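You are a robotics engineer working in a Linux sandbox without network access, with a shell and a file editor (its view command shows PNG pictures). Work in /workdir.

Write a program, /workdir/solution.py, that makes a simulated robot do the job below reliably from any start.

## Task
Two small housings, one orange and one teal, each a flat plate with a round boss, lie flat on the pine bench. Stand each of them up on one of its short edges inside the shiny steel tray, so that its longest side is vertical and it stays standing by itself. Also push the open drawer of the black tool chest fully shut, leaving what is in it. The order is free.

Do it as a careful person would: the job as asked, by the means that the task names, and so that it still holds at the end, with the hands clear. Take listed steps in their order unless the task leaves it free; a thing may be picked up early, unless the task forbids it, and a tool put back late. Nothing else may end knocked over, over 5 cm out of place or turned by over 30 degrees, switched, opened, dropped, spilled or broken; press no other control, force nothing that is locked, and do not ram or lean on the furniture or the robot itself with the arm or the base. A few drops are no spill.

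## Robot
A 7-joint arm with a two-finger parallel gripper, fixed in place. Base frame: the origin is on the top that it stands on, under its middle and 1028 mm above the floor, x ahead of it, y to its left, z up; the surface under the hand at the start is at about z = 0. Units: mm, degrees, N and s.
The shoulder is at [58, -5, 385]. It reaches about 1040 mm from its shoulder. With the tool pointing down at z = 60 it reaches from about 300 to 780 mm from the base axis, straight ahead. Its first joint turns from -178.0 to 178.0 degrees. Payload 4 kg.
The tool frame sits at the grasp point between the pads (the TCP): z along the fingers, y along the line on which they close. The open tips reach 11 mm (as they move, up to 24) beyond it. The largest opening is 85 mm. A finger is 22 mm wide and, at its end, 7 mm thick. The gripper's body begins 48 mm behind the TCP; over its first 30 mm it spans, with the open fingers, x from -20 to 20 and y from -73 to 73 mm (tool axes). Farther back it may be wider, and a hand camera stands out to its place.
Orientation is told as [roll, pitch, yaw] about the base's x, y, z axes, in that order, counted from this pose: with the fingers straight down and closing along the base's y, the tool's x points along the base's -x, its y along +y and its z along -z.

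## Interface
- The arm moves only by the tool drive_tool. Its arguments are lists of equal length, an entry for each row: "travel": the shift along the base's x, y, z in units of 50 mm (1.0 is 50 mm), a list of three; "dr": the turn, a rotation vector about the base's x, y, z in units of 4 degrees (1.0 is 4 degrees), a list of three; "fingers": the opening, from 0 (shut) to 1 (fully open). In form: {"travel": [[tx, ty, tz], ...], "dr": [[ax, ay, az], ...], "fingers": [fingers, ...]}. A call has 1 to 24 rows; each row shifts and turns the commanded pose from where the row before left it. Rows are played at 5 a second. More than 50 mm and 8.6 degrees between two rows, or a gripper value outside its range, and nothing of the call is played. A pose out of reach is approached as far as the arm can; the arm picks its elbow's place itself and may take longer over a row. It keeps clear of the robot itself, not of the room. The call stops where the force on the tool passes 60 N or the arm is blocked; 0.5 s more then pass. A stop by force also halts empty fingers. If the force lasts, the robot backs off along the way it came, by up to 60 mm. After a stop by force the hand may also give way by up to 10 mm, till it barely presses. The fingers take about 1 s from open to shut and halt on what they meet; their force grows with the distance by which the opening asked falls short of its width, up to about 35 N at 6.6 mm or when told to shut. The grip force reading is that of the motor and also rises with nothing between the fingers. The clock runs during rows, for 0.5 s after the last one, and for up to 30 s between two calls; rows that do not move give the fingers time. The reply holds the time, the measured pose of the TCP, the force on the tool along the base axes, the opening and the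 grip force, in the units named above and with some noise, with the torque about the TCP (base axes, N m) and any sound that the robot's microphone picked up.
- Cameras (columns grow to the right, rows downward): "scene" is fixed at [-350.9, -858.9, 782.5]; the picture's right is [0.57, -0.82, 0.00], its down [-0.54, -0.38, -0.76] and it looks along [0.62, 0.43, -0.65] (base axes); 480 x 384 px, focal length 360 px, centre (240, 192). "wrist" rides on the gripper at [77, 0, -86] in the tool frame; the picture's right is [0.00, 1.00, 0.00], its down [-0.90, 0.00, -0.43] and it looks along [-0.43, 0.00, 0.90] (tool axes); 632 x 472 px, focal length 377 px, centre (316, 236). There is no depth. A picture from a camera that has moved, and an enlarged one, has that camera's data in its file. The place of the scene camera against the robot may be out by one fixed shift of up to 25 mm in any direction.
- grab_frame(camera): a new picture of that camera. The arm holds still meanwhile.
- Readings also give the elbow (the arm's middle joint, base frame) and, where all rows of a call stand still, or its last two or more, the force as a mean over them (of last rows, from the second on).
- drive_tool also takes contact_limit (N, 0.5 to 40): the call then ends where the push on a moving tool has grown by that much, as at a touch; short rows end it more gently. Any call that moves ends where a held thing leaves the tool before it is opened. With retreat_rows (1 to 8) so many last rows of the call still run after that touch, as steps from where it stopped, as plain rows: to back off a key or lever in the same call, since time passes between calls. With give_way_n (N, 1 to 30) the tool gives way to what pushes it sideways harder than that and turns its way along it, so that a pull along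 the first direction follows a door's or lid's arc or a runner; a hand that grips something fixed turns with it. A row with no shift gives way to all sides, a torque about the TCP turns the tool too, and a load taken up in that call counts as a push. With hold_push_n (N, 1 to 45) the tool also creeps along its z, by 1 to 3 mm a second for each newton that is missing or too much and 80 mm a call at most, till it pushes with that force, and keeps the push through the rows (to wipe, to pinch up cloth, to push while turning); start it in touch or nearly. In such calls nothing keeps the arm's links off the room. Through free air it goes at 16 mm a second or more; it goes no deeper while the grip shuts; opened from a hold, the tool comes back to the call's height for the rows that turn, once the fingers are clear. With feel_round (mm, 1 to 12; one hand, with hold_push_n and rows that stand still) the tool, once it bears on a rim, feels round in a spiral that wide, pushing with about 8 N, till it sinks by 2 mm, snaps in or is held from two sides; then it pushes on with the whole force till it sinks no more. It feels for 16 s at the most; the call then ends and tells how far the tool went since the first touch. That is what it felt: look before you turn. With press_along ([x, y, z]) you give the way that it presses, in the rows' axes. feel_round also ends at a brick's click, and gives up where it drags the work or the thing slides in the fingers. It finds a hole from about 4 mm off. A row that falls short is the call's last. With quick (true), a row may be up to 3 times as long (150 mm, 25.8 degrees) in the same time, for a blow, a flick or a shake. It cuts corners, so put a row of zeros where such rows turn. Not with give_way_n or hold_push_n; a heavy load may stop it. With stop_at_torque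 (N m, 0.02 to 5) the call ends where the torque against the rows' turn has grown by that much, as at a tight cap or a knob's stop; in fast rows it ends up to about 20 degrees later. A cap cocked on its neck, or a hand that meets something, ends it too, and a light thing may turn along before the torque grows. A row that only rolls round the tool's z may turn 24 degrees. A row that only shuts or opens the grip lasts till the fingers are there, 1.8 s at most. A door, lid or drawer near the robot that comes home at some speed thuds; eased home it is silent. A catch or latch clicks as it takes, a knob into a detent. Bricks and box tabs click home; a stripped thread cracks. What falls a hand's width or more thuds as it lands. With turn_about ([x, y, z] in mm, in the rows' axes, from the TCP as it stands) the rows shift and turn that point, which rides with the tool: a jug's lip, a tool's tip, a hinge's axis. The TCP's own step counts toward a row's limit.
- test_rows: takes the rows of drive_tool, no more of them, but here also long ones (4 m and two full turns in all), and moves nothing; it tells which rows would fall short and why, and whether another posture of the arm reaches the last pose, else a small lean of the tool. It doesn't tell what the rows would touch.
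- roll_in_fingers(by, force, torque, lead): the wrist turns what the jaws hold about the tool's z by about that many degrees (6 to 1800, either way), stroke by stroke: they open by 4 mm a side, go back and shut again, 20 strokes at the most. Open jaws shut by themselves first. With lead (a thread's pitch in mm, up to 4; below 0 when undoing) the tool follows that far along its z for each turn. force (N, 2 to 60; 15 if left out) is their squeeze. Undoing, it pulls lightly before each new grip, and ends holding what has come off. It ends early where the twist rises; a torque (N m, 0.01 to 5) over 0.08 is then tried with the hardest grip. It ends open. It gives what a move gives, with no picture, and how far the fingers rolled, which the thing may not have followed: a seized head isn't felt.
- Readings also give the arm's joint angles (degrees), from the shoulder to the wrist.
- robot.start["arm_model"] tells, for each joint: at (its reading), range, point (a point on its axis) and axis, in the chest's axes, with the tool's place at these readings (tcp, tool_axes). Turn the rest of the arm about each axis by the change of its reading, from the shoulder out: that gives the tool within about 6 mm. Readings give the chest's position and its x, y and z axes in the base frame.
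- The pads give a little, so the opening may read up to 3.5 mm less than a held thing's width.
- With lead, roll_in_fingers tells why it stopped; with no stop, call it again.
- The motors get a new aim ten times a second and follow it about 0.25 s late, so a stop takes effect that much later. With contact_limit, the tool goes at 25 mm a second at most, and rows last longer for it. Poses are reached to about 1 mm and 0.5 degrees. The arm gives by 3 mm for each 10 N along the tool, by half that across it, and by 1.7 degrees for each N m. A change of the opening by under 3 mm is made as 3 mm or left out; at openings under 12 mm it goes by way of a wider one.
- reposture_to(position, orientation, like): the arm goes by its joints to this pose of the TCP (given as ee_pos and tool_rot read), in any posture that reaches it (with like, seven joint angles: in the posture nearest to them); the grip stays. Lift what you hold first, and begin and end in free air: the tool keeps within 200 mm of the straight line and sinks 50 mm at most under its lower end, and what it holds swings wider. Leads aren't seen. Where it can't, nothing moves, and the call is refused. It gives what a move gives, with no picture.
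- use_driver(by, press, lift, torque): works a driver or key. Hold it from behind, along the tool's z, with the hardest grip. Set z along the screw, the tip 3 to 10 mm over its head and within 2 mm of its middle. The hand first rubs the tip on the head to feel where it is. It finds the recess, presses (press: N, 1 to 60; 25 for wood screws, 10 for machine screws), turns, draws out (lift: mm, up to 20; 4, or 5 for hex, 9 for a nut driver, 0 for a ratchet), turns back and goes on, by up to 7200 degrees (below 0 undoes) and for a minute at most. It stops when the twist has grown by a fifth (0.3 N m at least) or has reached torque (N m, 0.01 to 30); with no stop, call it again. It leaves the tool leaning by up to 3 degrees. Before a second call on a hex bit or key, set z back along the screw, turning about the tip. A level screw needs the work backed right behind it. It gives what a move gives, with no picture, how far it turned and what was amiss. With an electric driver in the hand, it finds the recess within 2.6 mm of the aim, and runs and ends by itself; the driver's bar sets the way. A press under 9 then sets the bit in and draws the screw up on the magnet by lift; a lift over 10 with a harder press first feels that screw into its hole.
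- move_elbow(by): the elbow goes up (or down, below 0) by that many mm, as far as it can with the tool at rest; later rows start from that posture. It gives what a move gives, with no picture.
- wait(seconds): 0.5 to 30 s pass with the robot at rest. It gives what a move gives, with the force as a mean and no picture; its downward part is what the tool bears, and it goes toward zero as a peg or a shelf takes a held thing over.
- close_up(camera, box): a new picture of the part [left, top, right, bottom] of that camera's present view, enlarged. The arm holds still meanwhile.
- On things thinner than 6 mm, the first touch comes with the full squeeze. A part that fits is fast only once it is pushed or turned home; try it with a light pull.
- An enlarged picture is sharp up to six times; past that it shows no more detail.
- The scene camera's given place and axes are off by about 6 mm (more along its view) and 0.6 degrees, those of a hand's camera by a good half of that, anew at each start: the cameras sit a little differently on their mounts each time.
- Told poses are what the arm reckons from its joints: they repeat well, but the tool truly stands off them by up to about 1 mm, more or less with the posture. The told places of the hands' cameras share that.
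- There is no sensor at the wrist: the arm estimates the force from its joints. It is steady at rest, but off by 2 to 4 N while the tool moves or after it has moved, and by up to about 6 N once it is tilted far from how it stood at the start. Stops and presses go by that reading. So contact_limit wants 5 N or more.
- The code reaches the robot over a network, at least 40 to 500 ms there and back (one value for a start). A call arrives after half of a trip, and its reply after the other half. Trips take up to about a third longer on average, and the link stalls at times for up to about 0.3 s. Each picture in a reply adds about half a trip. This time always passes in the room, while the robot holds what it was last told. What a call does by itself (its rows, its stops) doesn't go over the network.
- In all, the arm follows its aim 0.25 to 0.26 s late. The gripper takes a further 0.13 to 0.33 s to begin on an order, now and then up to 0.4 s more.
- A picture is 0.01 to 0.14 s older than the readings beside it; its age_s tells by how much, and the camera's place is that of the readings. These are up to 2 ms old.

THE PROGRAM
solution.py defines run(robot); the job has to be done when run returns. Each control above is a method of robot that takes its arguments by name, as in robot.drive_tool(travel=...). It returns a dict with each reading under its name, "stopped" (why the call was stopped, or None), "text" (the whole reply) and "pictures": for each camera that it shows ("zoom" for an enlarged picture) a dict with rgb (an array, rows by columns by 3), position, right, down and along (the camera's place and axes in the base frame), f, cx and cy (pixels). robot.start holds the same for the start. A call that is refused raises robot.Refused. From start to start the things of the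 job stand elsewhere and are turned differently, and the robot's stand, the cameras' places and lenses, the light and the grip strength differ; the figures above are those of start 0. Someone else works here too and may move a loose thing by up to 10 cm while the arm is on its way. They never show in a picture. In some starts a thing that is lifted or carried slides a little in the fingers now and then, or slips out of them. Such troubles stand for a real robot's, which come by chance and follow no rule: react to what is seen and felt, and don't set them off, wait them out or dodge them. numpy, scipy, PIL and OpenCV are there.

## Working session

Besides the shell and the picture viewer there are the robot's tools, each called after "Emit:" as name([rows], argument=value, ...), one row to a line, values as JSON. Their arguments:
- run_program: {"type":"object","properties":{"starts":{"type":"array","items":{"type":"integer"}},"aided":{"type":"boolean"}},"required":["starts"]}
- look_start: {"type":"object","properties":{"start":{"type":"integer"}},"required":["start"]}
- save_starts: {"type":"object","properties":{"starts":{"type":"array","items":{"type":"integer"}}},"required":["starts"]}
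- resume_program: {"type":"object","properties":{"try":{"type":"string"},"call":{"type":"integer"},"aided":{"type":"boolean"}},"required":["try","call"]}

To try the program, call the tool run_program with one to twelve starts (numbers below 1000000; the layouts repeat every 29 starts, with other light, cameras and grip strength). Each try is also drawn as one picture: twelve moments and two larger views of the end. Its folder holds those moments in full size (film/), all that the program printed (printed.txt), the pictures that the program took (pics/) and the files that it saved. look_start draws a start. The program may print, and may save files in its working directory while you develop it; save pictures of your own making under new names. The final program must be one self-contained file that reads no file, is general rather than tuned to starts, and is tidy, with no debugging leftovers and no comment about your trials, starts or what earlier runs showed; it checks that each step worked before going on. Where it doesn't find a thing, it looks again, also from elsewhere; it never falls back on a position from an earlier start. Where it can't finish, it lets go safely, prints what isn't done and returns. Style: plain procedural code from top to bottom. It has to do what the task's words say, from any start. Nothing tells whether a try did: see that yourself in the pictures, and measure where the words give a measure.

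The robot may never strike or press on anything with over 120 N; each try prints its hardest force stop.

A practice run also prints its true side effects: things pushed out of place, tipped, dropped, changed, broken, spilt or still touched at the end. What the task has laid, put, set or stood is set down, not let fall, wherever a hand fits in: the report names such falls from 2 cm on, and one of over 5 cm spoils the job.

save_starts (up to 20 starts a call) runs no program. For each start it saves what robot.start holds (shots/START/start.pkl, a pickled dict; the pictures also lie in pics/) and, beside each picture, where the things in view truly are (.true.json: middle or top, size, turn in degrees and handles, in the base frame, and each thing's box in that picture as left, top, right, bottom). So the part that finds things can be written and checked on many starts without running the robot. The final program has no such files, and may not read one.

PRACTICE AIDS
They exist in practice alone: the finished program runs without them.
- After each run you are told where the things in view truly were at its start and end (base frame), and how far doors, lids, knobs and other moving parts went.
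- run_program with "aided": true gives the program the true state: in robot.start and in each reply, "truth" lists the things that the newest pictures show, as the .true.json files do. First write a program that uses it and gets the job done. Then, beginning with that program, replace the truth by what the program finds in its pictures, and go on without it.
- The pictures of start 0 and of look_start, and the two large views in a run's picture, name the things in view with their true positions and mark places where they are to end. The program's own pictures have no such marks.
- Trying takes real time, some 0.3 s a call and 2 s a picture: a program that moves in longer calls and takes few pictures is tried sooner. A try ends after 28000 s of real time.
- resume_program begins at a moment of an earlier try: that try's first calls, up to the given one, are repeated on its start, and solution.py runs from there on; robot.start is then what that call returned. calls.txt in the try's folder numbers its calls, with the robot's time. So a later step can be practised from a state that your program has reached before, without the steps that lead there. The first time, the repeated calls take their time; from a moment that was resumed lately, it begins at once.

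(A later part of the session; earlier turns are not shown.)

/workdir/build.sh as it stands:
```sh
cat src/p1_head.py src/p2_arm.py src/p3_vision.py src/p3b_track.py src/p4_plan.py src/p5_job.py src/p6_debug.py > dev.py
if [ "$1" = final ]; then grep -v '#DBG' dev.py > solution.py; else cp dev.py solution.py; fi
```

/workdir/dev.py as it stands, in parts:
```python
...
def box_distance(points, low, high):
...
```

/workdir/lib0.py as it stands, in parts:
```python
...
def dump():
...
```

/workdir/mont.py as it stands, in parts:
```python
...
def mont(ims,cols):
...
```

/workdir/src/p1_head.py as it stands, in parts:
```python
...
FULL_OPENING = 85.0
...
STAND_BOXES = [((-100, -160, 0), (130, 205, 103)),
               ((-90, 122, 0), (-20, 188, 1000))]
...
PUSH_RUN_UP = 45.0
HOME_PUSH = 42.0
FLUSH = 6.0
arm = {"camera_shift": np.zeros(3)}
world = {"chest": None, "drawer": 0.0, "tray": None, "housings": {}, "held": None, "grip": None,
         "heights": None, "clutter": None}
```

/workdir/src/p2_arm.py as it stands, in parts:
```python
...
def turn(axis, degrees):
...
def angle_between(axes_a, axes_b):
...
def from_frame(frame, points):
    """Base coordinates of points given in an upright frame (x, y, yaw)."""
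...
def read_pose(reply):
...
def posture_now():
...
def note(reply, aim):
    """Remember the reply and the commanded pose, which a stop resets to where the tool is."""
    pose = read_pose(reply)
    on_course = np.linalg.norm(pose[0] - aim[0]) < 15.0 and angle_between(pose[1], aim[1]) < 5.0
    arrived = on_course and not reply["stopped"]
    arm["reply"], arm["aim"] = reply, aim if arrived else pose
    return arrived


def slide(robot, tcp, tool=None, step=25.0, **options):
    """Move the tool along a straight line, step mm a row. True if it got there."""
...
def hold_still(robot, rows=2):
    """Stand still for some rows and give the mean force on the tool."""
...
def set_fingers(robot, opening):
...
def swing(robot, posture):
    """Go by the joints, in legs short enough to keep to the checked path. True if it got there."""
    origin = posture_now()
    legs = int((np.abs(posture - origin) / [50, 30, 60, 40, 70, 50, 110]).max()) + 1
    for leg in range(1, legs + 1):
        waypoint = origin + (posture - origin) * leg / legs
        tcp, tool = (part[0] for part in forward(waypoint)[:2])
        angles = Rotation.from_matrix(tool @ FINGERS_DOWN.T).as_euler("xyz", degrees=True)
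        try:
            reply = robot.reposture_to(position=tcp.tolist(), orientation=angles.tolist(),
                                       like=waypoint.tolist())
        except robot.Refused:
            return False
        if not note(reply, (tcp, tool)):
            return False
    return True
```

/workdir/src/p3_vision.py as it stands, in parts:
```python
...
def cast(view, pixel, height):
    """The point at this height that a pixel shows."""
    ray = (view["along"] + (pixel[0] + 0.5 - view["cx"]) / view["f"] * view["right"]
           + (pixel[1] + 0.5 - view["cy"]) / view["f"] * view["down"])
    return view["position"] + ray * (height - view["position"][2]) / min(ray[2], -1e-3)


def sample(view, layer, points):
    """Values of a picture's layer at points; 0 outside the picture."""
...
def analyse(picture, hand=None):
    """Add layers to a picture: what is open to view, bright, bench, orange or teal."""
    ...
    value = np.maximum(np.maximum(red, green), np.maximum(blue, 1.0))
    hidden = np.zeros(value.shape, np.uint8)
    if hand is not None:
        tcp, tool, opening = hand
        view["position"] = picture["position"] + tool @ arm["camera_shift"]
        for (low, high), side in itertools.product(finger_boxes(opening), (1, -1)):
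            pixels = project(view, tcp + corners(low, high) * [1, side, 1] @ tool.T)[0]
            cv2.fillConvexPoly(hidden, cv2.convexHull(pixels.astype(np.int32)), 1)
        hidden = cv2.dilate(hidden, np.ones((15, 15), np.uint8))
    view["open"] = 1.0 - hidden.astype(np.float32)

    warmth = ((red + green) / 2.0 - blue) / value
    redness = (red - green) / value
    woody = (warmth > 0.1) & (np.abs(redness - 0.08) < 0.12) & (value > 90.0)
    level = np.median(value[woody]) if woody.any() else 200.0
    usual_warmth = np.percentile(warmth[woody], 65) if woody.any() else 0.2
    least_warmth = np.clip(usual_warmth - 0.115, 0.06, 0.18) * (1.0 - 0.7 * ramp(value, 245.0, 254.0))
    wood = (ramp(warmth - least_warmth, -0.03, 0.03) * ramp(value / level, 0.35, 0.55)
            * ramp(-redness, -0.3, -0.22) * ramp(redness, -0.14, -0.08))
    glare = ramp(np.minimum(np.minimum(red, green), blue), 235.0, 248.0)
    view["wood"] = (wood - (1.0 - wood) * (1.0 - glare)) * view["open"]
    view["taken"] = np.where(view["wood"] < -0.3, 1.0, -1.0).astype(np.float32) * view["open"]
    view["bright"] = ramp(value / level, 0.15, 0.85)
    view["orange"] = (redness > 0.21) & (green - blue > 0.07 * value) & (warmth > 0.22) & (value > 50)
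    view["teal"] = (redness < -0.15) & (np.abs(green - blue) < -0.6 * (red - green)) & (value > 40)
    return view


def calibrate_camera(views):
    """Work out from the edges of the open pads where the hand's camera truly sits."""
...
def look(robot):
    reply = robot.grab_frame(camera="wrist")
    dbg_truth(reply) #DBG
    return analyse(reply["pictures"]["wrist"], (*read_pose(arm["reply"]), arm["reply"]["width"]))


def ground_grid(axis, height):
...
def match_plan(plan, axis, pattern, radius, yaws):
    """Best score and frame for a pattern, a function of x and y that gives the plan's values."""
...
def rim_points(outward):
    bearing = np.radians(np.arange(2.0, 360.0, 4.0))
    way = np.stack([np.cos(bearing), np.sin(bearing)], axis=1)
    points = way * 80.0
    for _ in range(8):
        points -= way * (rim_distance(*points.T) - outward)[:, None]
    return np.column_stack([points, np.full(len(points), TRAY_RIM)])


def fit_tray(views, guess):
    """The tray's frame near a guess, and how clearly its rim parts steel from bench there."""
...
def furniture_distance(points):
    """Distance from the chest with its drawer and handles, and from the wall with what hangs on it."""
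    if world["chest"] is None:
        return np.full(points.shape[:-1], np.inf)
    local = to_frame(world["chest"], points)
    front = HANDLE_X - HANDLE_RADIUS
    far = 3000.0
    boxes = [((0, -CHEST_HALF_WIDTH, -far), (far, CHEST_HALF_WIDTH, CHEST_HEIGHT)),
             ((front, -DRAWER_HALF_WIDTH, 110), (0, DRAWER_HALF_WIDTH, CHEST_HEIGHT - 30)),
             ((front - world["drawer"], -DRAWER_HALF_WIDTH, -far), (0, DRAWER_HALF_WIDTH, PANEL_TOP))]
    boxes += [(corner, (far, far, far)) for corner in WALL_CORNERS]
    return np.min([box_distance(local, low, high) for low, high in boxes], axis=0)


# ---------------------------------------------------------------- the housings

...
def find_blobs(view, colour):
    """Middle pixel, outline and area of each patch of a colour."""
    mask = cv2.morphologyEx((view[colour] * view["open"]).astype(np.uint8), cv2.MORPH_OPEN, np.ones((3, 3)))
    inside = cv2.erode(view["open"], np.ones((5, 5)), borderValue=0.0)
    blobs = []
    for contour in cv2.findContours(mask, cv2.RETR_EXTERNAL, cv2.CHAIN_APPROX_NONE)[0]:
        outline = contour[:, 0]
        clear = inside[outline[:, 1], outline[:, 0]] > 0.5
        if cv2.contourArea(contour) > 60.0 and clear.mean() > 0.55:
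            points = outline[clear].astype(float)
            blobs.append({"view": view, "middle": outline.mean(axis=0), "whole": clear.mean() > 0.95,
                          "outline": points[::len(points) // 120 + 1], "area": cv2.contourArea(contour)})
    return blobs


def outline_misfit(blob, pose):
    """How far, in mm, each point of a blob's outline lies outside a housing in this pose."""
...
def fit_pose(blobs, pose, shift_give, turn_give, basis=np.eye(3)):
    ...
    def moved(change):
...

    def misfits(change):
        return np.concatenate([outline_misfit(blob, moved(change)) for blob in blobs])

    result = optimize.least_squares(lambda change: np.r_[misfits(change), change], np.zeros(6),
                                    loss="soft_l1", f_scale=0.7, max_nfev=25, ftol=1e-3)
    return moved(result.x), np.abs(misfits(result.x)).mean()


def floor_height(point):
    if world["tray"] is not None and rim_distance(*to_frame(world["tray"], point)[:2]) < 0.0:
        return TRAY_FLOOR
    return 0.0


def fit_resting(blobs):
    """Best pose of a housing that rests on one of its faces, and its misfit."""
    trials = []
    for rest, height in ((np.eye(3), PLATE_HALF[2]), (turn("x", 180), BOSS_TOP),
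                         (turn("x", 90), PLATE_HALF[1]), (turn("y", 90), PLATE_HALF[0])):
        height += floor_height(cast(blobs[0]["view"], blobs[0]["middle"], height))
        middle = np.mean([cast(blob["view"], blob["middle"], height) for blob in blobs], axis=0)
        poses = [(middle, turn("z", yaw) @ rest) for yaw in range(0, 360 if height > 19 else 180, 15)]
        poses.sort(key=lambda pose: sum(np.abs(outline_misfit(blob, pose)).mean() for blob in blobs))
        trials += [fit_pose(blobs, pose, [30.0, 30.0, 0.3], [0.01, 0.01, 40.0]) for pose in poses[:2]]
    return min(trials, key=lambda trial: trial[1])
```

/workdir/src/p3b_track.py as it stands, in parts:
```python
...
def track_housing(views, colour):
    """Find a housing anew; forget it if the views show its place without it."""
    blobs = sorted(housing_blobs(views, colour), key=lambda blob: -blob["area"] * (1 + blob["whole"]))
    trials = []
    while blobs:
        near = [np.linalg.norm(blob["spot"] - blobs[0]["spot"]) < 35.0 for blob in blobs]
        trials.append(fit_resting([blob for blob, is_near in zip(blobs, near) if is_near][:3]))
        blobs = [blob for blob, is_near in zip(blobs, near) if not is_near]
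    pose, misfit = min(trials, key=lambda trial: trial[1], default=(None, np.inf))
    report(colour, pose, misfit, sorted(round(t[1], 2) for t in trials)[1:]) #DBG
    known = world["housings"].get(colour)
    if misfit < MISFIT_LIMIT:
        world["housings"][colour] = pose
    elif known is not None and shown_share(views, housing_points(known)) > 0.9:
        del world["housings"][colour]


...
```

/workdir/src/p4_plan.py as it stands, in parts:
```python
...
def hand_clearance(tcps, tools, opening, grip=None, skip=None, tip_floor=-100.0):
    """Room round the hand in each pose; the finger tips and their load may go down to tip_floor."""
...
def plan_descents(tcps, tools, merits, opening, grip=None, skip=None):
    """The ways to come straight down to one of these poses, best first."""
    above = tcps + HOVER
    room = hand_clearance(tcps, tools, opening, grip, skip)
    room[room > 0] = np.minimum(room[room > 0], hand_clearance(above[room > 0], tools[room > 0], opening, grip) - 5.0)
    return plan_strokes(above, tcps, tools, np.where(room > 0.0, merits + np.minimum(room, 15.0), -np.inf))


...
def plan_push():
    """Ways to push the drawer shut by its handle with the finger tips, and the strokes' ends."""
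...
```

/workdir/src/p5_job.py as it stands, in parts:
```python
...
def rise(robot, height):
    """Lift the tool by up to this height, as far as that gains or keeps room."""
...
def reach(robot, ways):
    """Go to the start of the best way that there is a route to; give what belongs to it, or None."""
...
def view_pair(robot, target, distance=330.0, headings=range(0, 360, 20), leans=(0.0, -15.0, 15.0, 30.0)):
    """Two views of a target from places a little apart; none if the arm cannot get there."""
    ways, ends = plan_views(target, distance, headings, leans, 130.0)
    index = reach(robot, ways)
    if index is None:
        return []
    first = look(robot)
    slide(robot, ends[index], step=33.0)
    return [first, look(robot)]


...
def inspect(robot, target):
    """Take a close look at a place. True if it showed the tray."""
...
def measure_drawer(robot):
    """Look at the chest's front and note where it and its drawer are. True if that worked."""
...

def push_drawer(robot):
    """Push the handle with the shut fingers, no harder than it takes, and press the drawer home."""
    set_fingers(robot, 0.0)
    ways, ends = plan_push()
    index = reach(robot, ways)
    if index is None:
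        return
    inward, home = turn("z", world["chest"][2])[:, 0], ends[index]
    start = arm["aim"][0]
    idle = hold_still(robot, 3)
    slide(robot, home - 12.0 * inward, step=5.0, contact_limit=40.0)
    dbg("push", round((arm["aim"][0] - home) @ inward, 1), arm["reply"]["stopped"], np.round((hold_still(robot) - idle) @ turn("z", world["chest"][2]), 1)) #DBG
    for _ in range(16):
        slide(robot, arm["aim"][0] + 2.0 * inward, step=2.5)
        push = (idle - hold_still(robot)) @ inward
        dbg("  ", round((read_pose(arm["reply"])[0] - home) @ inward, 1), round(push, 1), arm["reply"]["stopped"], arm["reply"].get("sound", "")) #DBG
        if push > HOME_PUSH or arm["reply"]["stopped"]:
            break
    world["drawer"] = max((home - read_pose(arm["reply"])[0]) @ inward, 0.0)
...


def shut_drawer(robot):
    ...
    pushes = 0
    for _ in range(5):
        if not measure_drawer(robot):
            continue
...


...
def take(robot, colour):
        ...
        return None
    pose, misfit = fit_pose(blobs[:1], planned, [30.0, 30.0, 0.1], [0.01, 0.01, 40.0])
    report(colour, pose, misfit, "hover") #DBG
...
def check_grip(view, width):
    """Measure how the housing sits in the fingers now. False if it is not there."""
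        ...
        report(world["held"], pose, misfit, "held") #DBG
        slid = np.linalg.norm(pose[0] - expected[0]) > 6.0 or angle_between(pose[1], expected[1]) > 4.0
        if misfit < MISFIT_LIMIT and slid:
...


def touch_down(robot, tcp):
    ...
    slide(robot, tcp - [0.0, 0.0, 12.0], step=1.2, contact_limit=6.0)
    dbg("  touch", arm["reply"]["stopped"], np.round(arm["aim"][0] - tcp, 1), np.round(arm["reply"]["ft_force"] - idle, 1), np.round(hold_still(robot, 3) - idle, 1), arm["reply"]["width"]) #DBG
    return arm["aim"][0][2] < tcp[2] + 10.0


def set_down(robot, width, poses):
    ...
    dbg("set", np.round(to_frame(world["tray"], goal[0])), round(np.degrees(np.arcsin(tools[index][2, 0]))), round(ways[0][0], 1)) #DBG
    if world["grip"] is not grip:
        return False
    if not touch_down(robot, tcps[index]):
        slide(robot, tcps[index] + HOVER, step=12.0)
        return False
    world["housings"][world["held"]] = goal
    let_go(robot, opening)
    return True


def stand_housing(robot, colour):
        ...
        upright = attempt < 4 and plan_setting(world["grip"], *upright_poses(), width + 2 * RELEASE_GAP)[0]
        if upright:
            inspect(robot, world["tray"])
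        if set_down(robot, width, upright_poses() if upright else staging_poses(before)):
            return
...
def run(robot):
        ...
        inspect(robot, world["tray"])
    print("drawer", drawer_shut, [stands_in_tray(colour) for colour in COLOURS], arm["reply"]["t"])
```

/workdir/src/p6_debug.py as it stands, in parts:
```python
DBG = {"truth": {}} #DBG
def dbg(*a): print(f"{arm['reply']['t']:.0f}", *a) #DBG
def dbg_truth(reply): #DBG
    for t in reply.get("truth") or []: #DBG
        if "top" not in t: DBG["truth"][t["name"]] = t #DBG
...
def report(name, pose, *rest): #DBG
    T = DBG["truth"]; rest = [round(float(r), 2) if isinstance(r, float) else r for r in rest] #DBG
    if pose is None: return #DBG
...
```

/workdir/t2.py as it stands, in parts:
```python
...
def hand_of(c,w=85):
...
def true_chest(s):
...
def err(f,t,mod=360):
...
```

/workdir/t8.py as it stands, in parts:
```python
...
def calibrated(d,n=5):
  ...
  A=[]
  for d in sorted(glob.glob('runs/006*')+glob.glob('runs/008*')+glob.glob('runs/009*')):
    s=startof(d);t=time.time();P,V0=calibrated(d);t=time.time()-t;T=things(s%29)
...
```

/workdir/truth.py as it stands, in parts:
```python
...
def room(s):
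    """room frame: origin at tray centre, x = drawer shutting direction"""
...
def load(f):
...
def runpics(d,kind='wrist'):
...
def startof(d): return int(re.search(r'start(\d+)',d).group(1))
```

View /workdir/v/a.png

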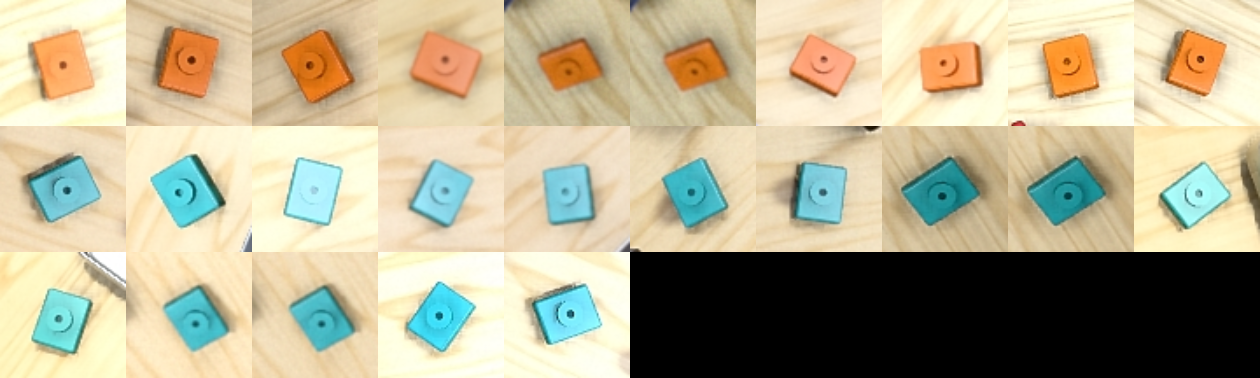

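```bash
cd /workdir && python - <<'EOF'
p='/workdir/src/p3_vision.py'
s=open(p).read()
a=s.index('    view["orange"] =');b=s.index('    return view\n')
s=s[:a]+'''    crimson = (redness > 0.35) & (red - green > 0.88 * (red - blue))
    view["orange"] = (red - green - 0.3 * (red - blue) > 0.085 * (value + 30.0)) & ~crimson
    view["teal"] = (green - red > 0.13 * (value + 30.0)) & (np.abs(green - blue) < 0.6 * (green - red))
'''+s[b:]
s=s.replace('np.ones((15, 15), np.uint8)','np.ones((9, 9), np.uint8)')
s=s.replace('''    mask = cv2.morphologyEx((view[colour] * view["open"]).astype(np.uint8), cv2.MORPH_OPEN, np.ones((3, 3)))
''','''    mask = (view[colour] * view["open"]).astype(np.uint8)
    mask = cv2.morphologyEx(cv2.morphologyEx(mask, cv2.MORPH_CLOSE, np.ones((3, 3))), cv2.MORPH_OPEN, np.ones((5, 5)))
''')
s=s.replace("clear.mean() > 0.55","clear.mean() > 0.4")
a=s.index('    def misfits(change):');b=s.index('def floor_height')
s=s[:a]+'''    def misfits(change):
        return np.concatenate([outline_misfit(blob, moved(change)) for blob in blobs])

    def residuals(change):
        errors = misfits(change)
        return np.r_[np.sign(errors) * np.sqrt(np.log1p(errors**2)), change]

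    change = optimize.least_squares(residuals, np.zeros(6), max_nfev=25, ftol=1e-3).x
    return moved(change), np.minimum(np.abs(misfits(change)), 5.0).mean()


'''+s[b:]
s=s.replace("[30.0, 30.0, 0.3], [0.01, 0.01, 40.0]","[30.0, 30.0, 0.1], [0.01, 0.01, 40.0]")
s=s.replace('''    dbg_truth(reply) #DBG
''','''    dbg_truth(reply, True) #DBG
''')
open(p,'w').write(s)

p='/workdir/src/p4_plan.py'
s=open(p).read()
s=s.replace('''    room[room > 0] = np.minimum(room[room > 0], hand_clearance(above[room > 0], tools[room > 0], opening, grip) - 5.0)
''','''    fits = room > 0.0
    room_above = hand_clearance(above[fits], tools[fits], opening if skip is None else FULL_OPENING, grip)
    room[fits] = np.minimum(room[fits], room_above - 3.0)
''')
open(p,'w').write(s)

p='/workdir/src/p5_job.py'
s=open(p).read()
s=s.replace('''        if world["chest"] is None:
            world["chest"], world["drawer"] = find_chest''','''        if world["chest"] is None:
            calibrate_camera(views)
            views = [analyse(view["picture"], view["hand"]) for view in views]
            world["chest"], world["drawer"] = find_chest''')
a=s.index('def push_drawer');b=s.index('# ---------------------------------------------------------------- the housings')
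s=s[:a]+'''def push_drawer(robot, limits):
    """Push the handle with the shut fingers, going on to the next force limit only if it sticks."""
    set_fingers(robot, 0.0)
    ways, ends = plan_push()
    index = reach(robot, ways)
    if index is not None:
        inward, home, start = turn("z", world["chest"][2])[:, 0], ends[index], arm["aim"][0]
        slide(robot, home - 25.0 * inward, step=5.0, contact_limit=limits[0])
        for limit in limits:
            slide(robot, home + (10.0 + limit) * inward, step=2.5, contact_limit=limit)
            world["drawer"] = max((home - read_pose(arm["reply"])[0]) @ inward, 0.0)
            dbg("push", limit, round((read_pose(arm["reply"])[0] - home) @ inward, 1), bool(arm["reply"]["stopped"]), np.round(np.array(arm["reply"]["ft_force"]) @ turn("z", world["chest"][2]), 1)) #DBG
            if world["drawer"] < 15.0:
                break
        slide(robot, arm["aim"][0] - inward * min(70.0, (arm["aim"][0] - start) @ inward), step=15.0)
        rise(robot, 60.0)
    set_fingers(robot, FULL_OPENING)


def shut_drawer(robot):
    """True once a look shows the drawer flush with the others."""
    measured = measure_drawer(robot)
    for attempt in range(len(PUSH_LIMITS) + 1):
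        if measured:
            push_drawer(robot, PUSH_LIMITS[min(attempt, len(PUSH_LIMITS) - 1):])
        measured = measure_drawer(robot)
        if measured and world["drawer"] < FLUSH:
            return True
    return False


'''+s[b:]
s=s.replace('''    index = reach(robot, ways)
    if index is None or not check_grip(look(robot), width):
        return False
''','''    index = reach(robot, ways)
    if index is None:
        return False
    view = look(robot)
    if not check_grip(view, width):
        return False
''')
s=s.replace('''    if world["grip"] is not grip:
        return False
''','''    if world["grip"] is not grip:
        return False
    if floor_height(goal[0]) > 0.0:
        frame, contrast = fit_tray([view], world["tray"])
        report("tray", frame, contrast, "hover") #DBG
        if contrast < 0.4 or np.abs(from_frame(frame, rim_points(0.0)) - from_frame(world["tray"], rim_points(0.0))).max() > 9.0:
            inspect(robot, world["tray"])
            return False
''')
s=s.replace('''        if upright:
            inspect(robot, world["tray"])
        if set_down''','''        if set_down''')
s=s.replace('''        slid = np.linalg''','''        slid = False and np.linalg''').replace("> 6.0 or angle_between(pose[1], expected[1]) > 4.0","> 6.0")
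s=s.replace('''arm["reply"]["stopped"], np.round(arm["aim"][0] - tcp, 1), np.round(arm["reply"]["ft_force"] - idle, 1), np.round(hold_still(robot, 3) - idle, 1), arm["reply"]["width"])''','''bool(arm["reply"]["stopped"]), np.round(arm["aim"][0] - tcp, 1), np.round(arm["reply"]["ft_force"] - idle, 1), arm["reply"]["width"])''')
s=s.replace('''    print("drawer", drawer_shut,''','''    dbg_end() #DBG
    print("drawer", drawer_shut,''')
s=s.replace("for _ in range(8):\n        todo","for _ in range(5):\n        todo")
open(p,'w').write(s)

p='/workdir/src/p1_head.py'
s=open(p).read()
s=s.replace("HOME_PUSH = 42.0","PUSH_LIMITS = (15.0, 28.0, 40.0)")
open(p,'w').write(s)

p='/workdir/src/p6_debug.py'
s=open(p).read()
s=s.replace('''DBG = {"truth": {}} #DBG
def dbg(*a): print(f"{arm['reply']['t']:.0f}", *a) #DBG
def dbg_truth(reply): #DBG
''','''DBG = {"truth": {}, "log": [], "lines": []} #DBG
def dbg(*a): #DBG
    DBG["lines"].append(" ".join(str(x) for x in (f"{arm['reply']['t']:.0f}", *a))); open("log.txt", "w").write("\\n".join(DBG["lines"]) + "\\n") #DBG
def dbg_end(): #DBG
    import pickle; pickle.dump(DBG["log"], open("log.pkl", "wb")) #DBG
def dbg_truth(reply, keep=False): #DBG
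    if keep: #DBG
        DBG["log"].append(dict(t=arm["reply"]["t"], truth=reply.get("truth"), hand=(*read_pose(arm["reply"]), arm["reply"]["width"]), shift=arm["camera_shift"], q=posture_now(), world={k: (dict(v) if k == "housings" else v) for k, v in world.items() if k not in ("heights", "clutter")})); dbg_end() #DBG
''')
s=s.replace("isinstance(r, float)","isinstance(r, (float, np.floating))")
open(p,'w').write(s)
p='/workdir/src/p3b_track.py'
s=open(p).read()
s=s.replace("sorted(round(t[1], 2) for t in trials)[1:]","*sorted(t[1] for t in trials)[1:]")
open(p,'w').write(s)
p='/workdir/src/p2_arm.py'
s=open(p).read()
s=s.replace('''    pose = read_pose(reply)
    on_course''','''    for line in reply["text"].splitlines(): #DBG
        if "sound" in line.lower() or "heard" in line.lower(): dbg("  SOUND", line[:150]) #DBG
    if reply["stopped"] and "as much as was asked" not in reply["stopped"]: dbg("  STOP", reply["stopped"][:150]) #DBG
    pose = read_pose(reply)
    on_course''')
s=s.replace('''        except robot.Refused:
            return False''','''        except robot.Refused:
            dbg("  REFUSED", np.round(origin), np.round(waypoint)) #DBG
            return False''')
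open(p,'w').write(s)
EOF
sh build.sh; python -c "import dev"
```

```text
(no output)
```

Emit:
run_program(starts=[17,1,4], aided=true)

```text
start 17: the program ran to its end; ended at 261 s after 141 calls; force stops 0; side effects: none; picture: runs/010_start17/film.png
truly, at the start (base frame, mm): orange printed housing middle [305.0, -208.0, 10.0], turned -162.0 degrees; screw tray top [320.0, -460.0, 4.0], turned 180.0 degrees; teal printed housing middle [118.0, -236.0, 10.0], turned 5.0 degrees; tool chest tape drawer middle [333.0, -930.0, 38.0], slid to 120.0 (shut 0.0, open 242.0)
truly, at the end (base frame, mm): orange printed housing middle [365.0, -458.0, 29.0], turned 179.0 degrees; screw tray top [320.0, -460.0, 4.0], turned 180.0 degrees; teal printed housing middle [118.0, -236.0, 10.0], turned 5.0 degrees; tool chest tape drawer middle [453.0, -930.0, 38.0], slid to 0.0 (shut 0.0, open 242.0)
truly, parts that move: tool chest tape drawer slides from 0 (shut) to 242 (open) mm: 120 at the start, -0 to 120 on the way, 0 at the end; tool chest bit drawer slides from 0 (shut) to 242 (open) mm: 0 at the start, 0 to 0 on the way, 0 at the end; tool chest wrench drawer slides from 0 (shut) to 242 (open) mm: 0 at the start, 0 to 0 on the way, 0 at the end; tool chest driver drawer slides from 0 (shut) to 242 (open) mm: 0 at the start, 0 to 0 on the way, 0 at the end; tool chest socket drawer slides from 0 (shut) to 242 (open) mm: 0 at the start, 0 to 0 on the way, 0 at the end
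drawer True [False, False] 261.0

start 1: the program ran to its end; ended at 215 s after 91 calls; force stops 0; side effects: none; picture: runs/010_start1/film.png
truly, at the start (base frame, mm): orange printed housing middle [308.0, -8.0, 10.0], turned -10.0 degrees; screw tray top [552.0, -99.0, 4.0], turned -135.0 degrees; teal printed housing middle [314.0, 102.0, 10.0], turned -74.0 degrees; tool chest tape drawer middle [893.0, -422.0, 38.0], slid to 120.0 (shut 0.0, open 242.0); blue tape roll middle [598.0, 277.0, 390.0], turned -48.0 degrees; spanner middle [582.0, 351.0, 491.0], turned -147.0 degrees; yellow tape roll middle [429.0, 445.0, 390.0], turned -45.0 degrees; rubber mallet middle [637.0, 297.0, 626.0], turned -136.0 degrees; tape measure middle [565.0, 142.0, 33.0], turned -105.0 degrees; pliers middle [354.0, 294.0, 8.0], turned -125.0 degrees
truly, at the end (base frame, mm): orange printed housing middle [582.0, -69.0, 29.0], turned 43.0 degrees; screw tray top [552.0, -99.0, 4.0], turned -135.0 degrees; teal printed housing middle [549.0, -101.0, 29.0], turned 43.0 degrees; tool chest tape drawer middle [978.0, -337.0, 38.0], slid to 0.0 (shut 0.0, open 242.0); screw tray middle [552.0, -99.0, 20.0], turned -135.0 degrees; tape measure middle [565.0, 142.0, 33.0], turned -105.0 degrees; blue tape roll middle [598.0, 277.0, 390.0], turned -48.0 degrees
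truly, parts that move: tool chest tape drawer slides from 0 (shut) to 242 (open) mm: 120 at the start, -0 to 120 on the way, 0 at the end; tool chest socket drawer slides from 0 (shut) to 242 (open) mm: 0 at the start, 0 to 0 on the way, 0 at the end; tool chest wrench drawer slides from 0 (shut) to 242 (open) mm: 0 at the start, 0 to 0 on the way, 0 at the end; tool chest driver drawer slides from 0 (shut) to 242 (open) mm: 0 at the start, 0 to 0 on the way, 0 at the end; tool chest bit drawer slides from 0 (shut) to 242 (open) mm: 0 at the start, 0 to 0 on the way, 0 at the end
drawer True [np.True_, np.True_] 214.5

start 4: the program ran to its end; ended at 1006 s after 428 calls; force stops 0; side effects: none; picture: runs/010_start4/film.png
truly, at the start (base frame, mm): orange printed housing middle [400.0, -124.0, 10.0], turned -52.0 degrees; screw tray top [552.0, -99.0, 4.0], turned -135.0 degrees; teal printed housing middle [277.0, 83.0, 10.0], turned -61.0 degrees; tool chest tape drawer middle [894.0, -422.0, 38.0], slid to 120.0 (shut 0.0, open 242.0); screw tray middle [552.0, -99.0, 20.0], turned -135.0 degrees; red tape roll middle [673.0, -261.0, 30.0], turned -43.0 degrees; orange tape roll middle [723.0, -321.0, 30.0], turned -46.0 degrees; tape measure middle [565.0, 142.0, 33.0], turned -105.0 degrees; forty grit flap disc middle [787.0, -208.0, 26.0], turned -44.0 degrees; blue tape roll middle [598.0, 277.0, 390.0], turned -48.0 degrees
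truly, at the end (base frame, mm): orange printed housing middle [452.0, -303.0, 10.0], turned -173.0 degrees; screw tray top [552.0, -99.0, 4.0], turned -135.0 degrees; teal printed housing middle [277.0, 83.0, 10.0], turned -61.0 degrees; tool chest tape drawer middle [894.0, -422.0, 38.0], slid to 120.0 (shut 0.0, open 242.0); hand brush middle [-177.0, 742.0, 39.0], turned -55.0 degrees; red shop rag middle [-367.0, 478.0, 1.0], its own corners [[-390.0, 652.0, 2.0], [-537.0, 464.0, 1.0], [-348.0, 313.0, 1.0], [-201.0, 501.0, 1.0]], 100% lying open; dull aluminum plate middle [-156.0, 269.0, 6.0], turned -130.0 degrees; g clamp middle [78.0, 601.0, 13.0], turned -125.0 degrees
truly, parts that move: tool chest tape drawer slides from 0 (shut) to 242 (open) mm: 120 at the start, 120 to 120 on the way, 120 at the end; tool chest driver drawer slides from 0 (shut) to 242 (open) mm: 0 at the start, 0 to 0 on the way, 0 at the end; tool chest bit drawer slides from 0 (shut) to 242 (open) mm: 0 at the start, 0 to 0 on the way, 0 at the end; tool chest wrench drawer slides from 0 (shut) to 242 (open) mm: 0 at the start, 0 to 0 on the way, 0 at the end; tool chest socket drawer slides from 0 (shut) to 242 (open) mm: 0 at the start, 0 to 0 on the way, 0 at the end; tool chest lid turns from 0 (shut) to 80 (open) degrees: -0 at the start, -0 to -0 on the way, -0 at the end
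drawer False [False, False] 1006.1
```

```bash
cd /workdir; for s in 1 17; do echo == $s; head -48 runs/010_start$s/log.txt | cut -c1-130; done
```

```text
== 1
23 chest err [-8.9 14.1  0.5] 0.0 now 120.0 120.0
23 tray [552. -98.  45.] 0.93
23 orange flat err [ 0.2 -1.1  0. ] 0.4 tilt 0 0.0 1.1 2.46 2.55
23 teal flat err [ 1.6 -1.6  0. ] 0.5 tilt 0 0.0 1.93
23 route 2 [-50.  43.  30. 120.  92. -80. -22.]
40 chest err [8.3 3.8 0.5] 0.6 now 120.0 112.0 141.92
45 route 1 [-63.  84.   0.  53. 110. -78. -44.]
55   SOUND heard: thud
60 push 15.0 2.5 True [ 1.1 -0.3  2.1]
66 route 1 [-64.  60.   0.  65. 117. -77. -57.]
70 chest err [-2.1  6.7  0.5] 0.2 now 0.0 2.5 141.08
70 route 1 [ -8.  31.  30. 114. 144. -65. -20.]
78 orange flat err [-0.2 -1.7 -0. ] 0.5 tilt 0 0.0 0.57
78 teal flat err [-1.2  0.3 -0.1] 1.0 tilt 0 0.0 1.51
84 route 1 [ 12.  69.  30.  89. 157. -86.  21.]
88 take orange 12 40.0 11.0 55 71.9
88 orange flat err [ 1.  -1.  -0.1] -0.2 tilt 0 0.0 0.34 hover
100   grip 40.1 27.2 [0.1, -2.0, 0.6]
103   in hand [-4.2 -0.1  3.1] [-0.1  2.2  0.1] 0.13 40.1
103 orange flat err [-0.4 -0.4 -5. ] 0.5 tilt 0 2.2 0.13 held
103 route 2 [-29.  51.   0.  99. 126. -45. 134.]
112   in hand [-4.4 -0.3  3.2] [-0.1 -3.5  0.2] 0.13 40.1
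112 orange stand err [ 3.8  5.1 -0.4] -86.1 tilt 90 93.5 0.13 held
112 set [45.  0. 29.] -35 36.1
112 tray err [3.5 1. ] 2.9 0.98 hover
121   touch True [-0.2 -0.5 -0.1] [-0.9 -0.2  1.5] 40.1
129 route 1 [-17.  38.  30. 100. 125. -57. -64.]
143 tray err [-1.  1.] -0.6 0.96
143 orange stand err [-2.2 -0.7 -0. ] 22.2 tilt 90 90.0 1.61
143 teal flat err [-2.2  0.1 -0. ] 5.7 tilt 0 0.0 1.78
143 route 1 [ 16.  32.  30. 111. 142. -65. -23.]
149 teal flat err [ 0.1 -1.6 -0.1] -0.2 tilt 0 0.0 1.03
154 route 1 [ -5.  65.  30. 120. 118. -77.  17.]
158 take teal 24 40.0 11.0 55 65.2
158 teal flat err [-0.4  0.2 -0.1] 0.7 tilt 0 0.0 0.75 hover
171   grip 40.1 26.5 [2.0, -1.8, 0.8]
173   in hand [-5.1 -0.5  8.1] [ 0.4  8.  -0.4] 0.21 40.1
173 teal flat err [-0.6  1.4 -8.3] 0.3 tilt 0 7.9 0.21 held
173 route 2 [-34.  50.   0. 101. 127. -45. 138.]
184   in hand [-5.  -1.2  5.6] [ 0.2 -1.4 -0.4] 0.3 40.1
184 teal stand err [ 4.6  5.6 -0.5] 76.2 tilt 90 91.4 0.3 held
184 set [ 0.  0. 29.] -35 25.1
184 tray err [2.5 1.5] -1.2 0.81 hover
193   touch True [-0.7 -0.5  1.6] [-0.2  0.8  1.8] 40.1
200 route 1 [-17.  38.  30. 100. 125. -57. -63.]
214 tray err [-0.5  1.5] 0.1 0.95
214 orange stand err [-2.7 -0.4 -0. ] 39.1 tilt 90 90.0 1.68
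214 teal stand err [-1.6  0.2 -0. ] 26.3 tilt 90 90.0 1.22
== 17
18 chest err [-14.   10.    0.5] 0.0 now 120.0 120.0
18 tray [ 323. -458.   -1.] 0.85
18 orange flat err [3.2 0.9 0. ] 0.2 tilt 0 0.0 0.94 2.71 2.95
18 teal flat err [ 2.6  1.3 -0. ] 0.1 tilt 0 0.0 1.35
18 route 2 [-96.  46.  30. 110.  92. -82. -29.]
37 chest err [7.5 4.5 0.5] 0.0 now 120.0 111.25 139.82
41 route 1 [-97.  88.  30.  46.  74. -84. -52.]
51   SOUND heard: thud
55 push 15.0 -0.9 True [-1.5  0.9  1.4]
62 route 1 [-93.  54.  30.  88.  88. -81. -46.]
67 chest err [-3.7  4.5  0.5] 0.0 now 0.0 1.5 157.89
67 route 1 [-44.  37.  30. 101. 141. -70. -27.]
74 orange flat err [-0.9  0.4 -0. ] 0.3 tilt 0 0.0 0.48
74 teal flat err [-1.9  0.1 -0.1] 0.4 tilt 0 0.0 1.03
80 route 1 [-93.  62.   0. 132. 101. -51.  17.]
84 take orange 14 40.0 11.0 55 74.5
84 orange flat err [-0.2  0.4 -0.1] 0.3 tilt 0 0.0 0.5 hover
96   grip 40.0 33.2 [-1.1, 1.2, 1.5]
98   in hand [-3.  -0.2  4.8] [ 0.  -0.2  0. ] 0.1 40.0
98 orange flat err [ 0.8  0.7 -5.1] 0.4 tilt 0 0.3 0.1 held
98 route 2 [-76.  50.   0. 102. 114. -37. 133.]
108   in hand [-3.9 -0.7  3.9] [-0.  -3.2  0. ] 0.05 40.0
108 orange stand err [ 5.1 -0.6 -0.5] 55.5 tilt 90 93.0 0.05 held
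108 set [45.  0. 29.] -35 35.9
108 tray err [ 1.5 -2.5] 0.0 0.98 hover
116   touch True [-0.7  0.2  0.2] [-1.7 -0.4  1.1] 40.0
124 route 2 [-100.   46.  -30.   86.   -6.   48.   83.]
136 tray err [0.5 1. ] 0.3 0.92
136 orange edge err [ 1.7 -1.9 -5. ] 88.9 tilt 90 90.0 1.81
136 route 1 [-58.  37.  30. 101. -58.  49. 102.]
144 tray err [1.5 0. ] 0.0 0.9
144 orange stand err [-0.3  0.  -0. ] 8.6 tilt 90 90.0 1.55
147 route 1 [-51.  26.  30. 123. -65.  38. 112.]
151 tray err [ 1.5 -0.5] -0.3 0.86
151 orange flat err [ 22.3   2.  -15. ] -1.4 tilt 90 0.0 3.0
151 route 1 [-73.  -6.   0. 108.  -1.  53.   1.]
159 route 1 [-37.  -6.   0. 108.  -0.  53.   1.]
162 route 1 [  0.  -6.   0. 108.   0.  53.  -0.]
165 route 1 [ 37.  -6.   0. 108.   0.  53.  -1.]
168 route 1 [ 73.  -6.   0. 107.   0.  53.  -1.]
170 tray err [3. 3.] 0.3 0.89
170 orange stand err [ 1.4  2.7 -0. ] 43.7 tilt 90 90.0 2.22 2.76 2.88
170 teal flat err [ 2.6  1.4 -0. ] -0.3 tilt 0 0.0 1.34
170 route 1 [106.  -5.   0. 107.   0.  53.  -1.]
170   REFUSED [ 68.  -5.  -5. 107.   0.  53.  -1.] [106.  -5.   0. 107.   0.  53.  -1.]
170   no way None
175 route 1 [ 55.  -6.   0. 108.   0.  53.  -1.]
177 route 1 [ 18.  -6.   0. 108.   0.  53.  -1.]
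```

```bash
cd /workdir && head -42 runs/010_start4/log.txt | cut -c1-130
```

```text
21 chest err [-36.2 235.2   0.5] -6.0 now 120.0 80.0
21 tray err [-824.5  559. ] 10.0 0.68
21 orange flat err [-0.6 -0.6 -0. ] 0.3 tilt 0 0.0 1.07 2.23 2.53
21 teal flat err [ 1.6  1.2 -0. ] -1.9 tilt 0 0.0 2.05
21 route 1 [-105.   -5.    0.  107.    0.   53.   -1.]
27 route 1 [-55.  -5.   0. 107.  -0.  53.   1.]
30 route 1 [-19.  -5.   0. 107.  -1.  53.   1.]
33 route 1 [ 17.  -6.   0. 107.  -1.  53.   2.]
35 route 1 [ 53.  -6.   0. 108.  -1.  53.   1.]
38 route 1 [105.  -6.   0. 108.  -0.  53.   0.]
42 tray err [-719.  416.] 4.1 0.47
42 orange flat err [-0.5 -0.4 -0.1] 0.4 tilt 0 0.0 0.99 2.3 2.36
42 teal flat err [ 0.2 -1.7 -0.1] 2.9 tilt 0 0.0 1.81
42 route 2 [-94.  53. -30.  94. -35.  67. 132.]
61 chest err [  4.8 216.8   0.5] -0.8 now 120.0 114.25 46.69
65 route 1 [-83.  81. -30.  80. -35.  60. 142.]
80 push 15.0 27.0 False [ 0.  -1.6  1.3]
86 route 1 [-83.  55. -30.  89. -37.  65. 128.]
90 chest err [ 83.  220.9   0.5] -1.1 now 120.0 33.75 36.24
94 route 1 [-78.  86. -30.  82. -46.  59. 150.]
107 push 28.0 38.0 False [-0.9 -2.6  1.1]
113 route 1 [-84.  54. -30.  90. -38.  65. 129.]
117 chest err [ 82.2 224.    0.5] -1.7 now 120.0 30.75 35.25
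120 route 1 [-78.  86. -30.  83. -47.  58. 151.]
134 push 40.0 51.9 False [-0.6 -2.3  1.2]
140 route 1 [-84.  54. -30.  92. -38.  64. 130.]
144 chest err [ 82.4 223.2   0.5] -1.3 now 120.0 33.5 34.78
148 route 1 [-78.  86. -30.  83. -46.  59. 151.]
162 push 40.0 52.1 False [-2.3 -1.8  0.3]
168 route 1 [-84.  54. -30.  91. -38.  64. 129.]
172 chest err [ 81.9 222.4   0.5] -1.3 now 120.0 33.75 34.55
172 route 1 [-79.  26. -30. 126. -17.  42. 124.]
177 orange flat err [-0.3  0.3 -0. ] 0.5 tilt 0 0.0 0.68
177 teal flat err [-1.2  1.3 -0. ] -0.3 tilt 0 0.0 1.04
182 route 1 [-10.  43.  30. 130. -83.  34. -30.]
190 take orange 36 50.0 11.0 -15 67.0
190 orange flat err [ 1.4  1.1 -0.1] 0.2 tilt 0 0.0 0.78 hover
202   grip 50.0 39.8 [0.2, -0.5, 1.0]
204   in hand [-2.2 -0.4  1.6] [-0.   5.8  0.1] 0.12 50.0
204 orange flat err [ 3.1  1.7 -0.9] 0.5 tilt 0 5.8 0.12 held
204 route 1 [-26.  44.  30. 127. -85.  32. -44.]
207   in hand [-3.8 -0.3  2.2] [-0.2  5.1  0.1] 0.12 50.0
```

```bash
cd /workdir && cat > t10.py <<'EOF'
from t8 import *
import sys
d=glob.glob('runs/'+sys.argv[1])[0];P,_=calibrated(d)
V=[S.analyse(c,hand_of(c)) for c in P[1:6]]+[S.analyse(runpics(d,'scene')[0])]
ims=[]
for v in V:
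    ims.append(cv2.resize(np.ascontiguousarray(v['rgb'][:,:,::-1]),(420,314),interpolation=cv2.INTER_AREA))
for v in V:
    ims.append(cv2.resize(cv2.cvtColor((v['wood']*127+128).astype(np.uint8),cv2.COLOR_GRAY2BGR),(420,314),interpolation=cv2.INTER_AREA))
cv2.imwrite('v/a.png',mont(ims,3))
EOF
python t10.py 010_start4
```

```text
(no output)
```

View /workdir/v/a.png

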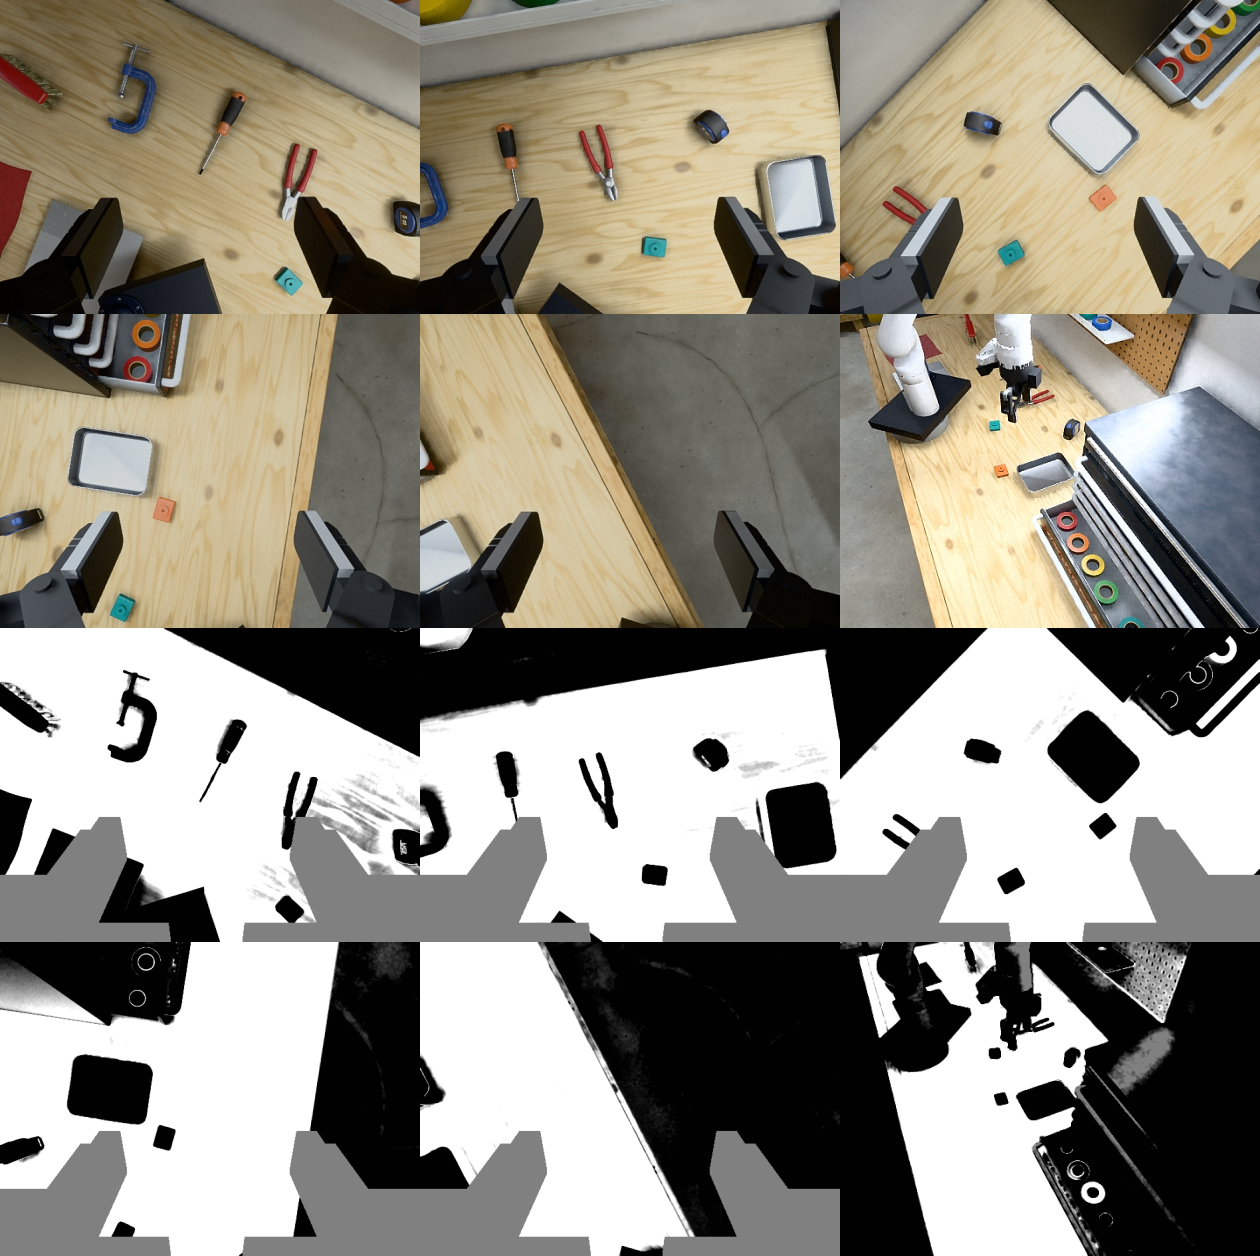

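```bash
cd /workdir && cat > t11.py <<'EOF'
from t8 import *
import sys
axis=np.arange(-1400.,1400.1,12.);grid=S.ground_grid(axis,5.)
D=[]
for d in sorted(glob.glob('runs/006*')+glob.glob('runs/008*')+glob.glob('runs/010*')):
    s=startof(d);P,_=calibrated(d)
    V=[S.analyse(c,hand_of(c)) for c in P[1:6]]+[S.analyse(runpics(d,'scene')[0])]
    D.append((s,np.array([S.sample(v,'wood',grid) for v in V]),np.array([S.sample(v,'bright',grid) for v in V]),np.array([S.sample(v,'open',grid) for v in V])))
pickle.dump(D,open('v/plans.pkl','wb'))
ims=[]
for s,w,b,o in D:
    tc=true_chest(s)
    plan=np.where(w.max(0)>.3,w.max(0),w.min(0));br=(b*o).max(0)
    im=np.dstack([np.where(o.max(0)>.5,br*255,128)*(plan<.3),plan*127+128,plan*127+128]).astype(np.uint8)
    g=S.ground_grid(np.arange(-1,1,.0095),0)*1000+[-200,500,0];g=S.from_frame(tc,g[::-1,::-1])
    im=cv2.remap(im,((g[...,1]+1400)/12).astype(np.float32),((g[...,0]+1400)/12).astype(np.float32),1)
    cv2.putText(im,str(s),(3,15),0,.5,(0,0,255),1);ims.append(im[20:160])
cv2.imwrite('v/a.png',mont(ims,6))
EOF
python t11.py
```

```text
(no output)
```

View /workdir/v/a.png

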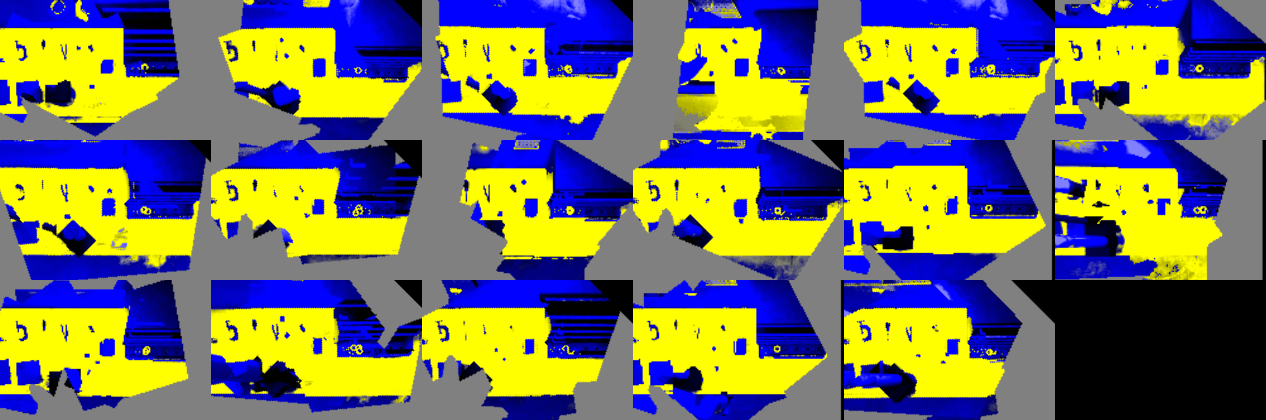

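```bash
cd /workdir && cat > t12.py <<'EOF'
from t8 import *
axis=np.arange(-1400.,1400.1,12.);grid=S.ground_grid(axis,5.)
D=pickle.load(open('v/plans.pkl','rb'))
def patt(drawer,far):
    def pattern(x,y):
        body=np.maximum(-x,np.abs(y)-324);tongue=np.maximum(-9-drawer-x,np.abs(y)-308)
        outside=np.minimum(np.minimum(body,tongue),352-x)
        near=(y>-324)&(y<324+far)&(x<352+100)
        return near*np.sign(outside)*np.where(np.abs(outside)<70,1.,.25*(outside<200))
    return pattern
for neg,far in ((1,500),(.5,500)):
  print(neg,far)
  for s,w,b,o in D:
    tc=true_chest(s)
    plan=np.where(w.max(0)>.3,w.max(0),w.min(0)*neg).astype(np.float32);plan[S.box_distance(grid,*S.STAND_BOXES[0])<40]=0
    R=[]
    for yaw in np.arange(0,360,4.):
        R.append(S.match_plan(plan,axis,patt(120,far),950,[yaw]))
    R.sort(key=lambda r:-r[0]);e=[err(r[1],tc) for r in R]
    wrong=max([r[0] for r,x in zip(R,e) if np.hypot(*x[:2])>100 or abs(x[2])>15])
    print(s,e[0],round(float(R[0][0]),2),round(float(wrong),2),end=' | ')
  print()
EOF
python t12.py
```

```text
1 500
0 [1. 8. 0.] 0.73 0.53 | 25 [-8.6 -0.7 -1. ] 0.88 0.55 | 31 [26.  0.  3.] 0.85 0.57 | 7 [ -1. -14.   2.] 0.66 0.49 | 31 [ -7.9 -67.9  -1. ] 0.78 0.68 | 58 [-11.  -4.   0.] 0.86 0.57 | 60 [-16.4 -25.5  -1. ] 0.87 0.58 | 63 [-16.4 -11.3  -1. ] 0.85 0.54 | 65 [-25. -26.  -2.] 0.79 0.53 | 72 [-26.3 -19.8  -1. ] 0.88 0.57 | 75 [-13.  -2.   0.] 0.8 0.5 | 80 [11.  2.  2.] 0.61 0.57 | 82 [-37.  -6.  -4.] 0.75 0.5 | 83 [-0.1 -9.2 -1. ] 0.76 0.53 | 1 [-16.4   5.7  -1. ] 0.82 0.49 | 17 [-13.  -2.   0.] 0.83 0.48 | 4 [-17.1 208.6  -1. ] 0.63 0.63 | 
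0.5 500
0 [1. 8. 0.] 0.54 0.38 | 25 [-8.6 -0.7 -1. ] 0.63 0.37 | 31 [26.  0.  3.] 0.6 0.38 | 7 [-37. -14.  -2.] 0.49 0.37 | 31 [ -7.9 -67.9  -1. ] 0.56 0.48 | 58 [-11.  -4.   0.] 0.63 0.39 | 60 [-16.4 -25.5  -1. ] 0.62 0.4 | 63 [-16.4 -11.3  -1. ] 0.61 0.38 | 65 [-25. -26.  -2.] 0.57 0.35 | 72 [-26.3 -19.8  -1. ] 0.63 0.39 | 75 [-13.  -2.   0.] 0.6 0.38 | 80 [11.  2.  2.] 0.46 0.44 | 82 [-37.  -6.  -4.] 0.56 0.36 | 83 [-0.1 -9.2 -1. ] 0.57 0.43 | 1 [-16.4   5.7  -1. ] 0.59 0.37 | 17 [-13.  -2.   0.] 0.61 0.38 | 4 [-17.1 -12.   -1. ] 0.46 0.4 | 
```

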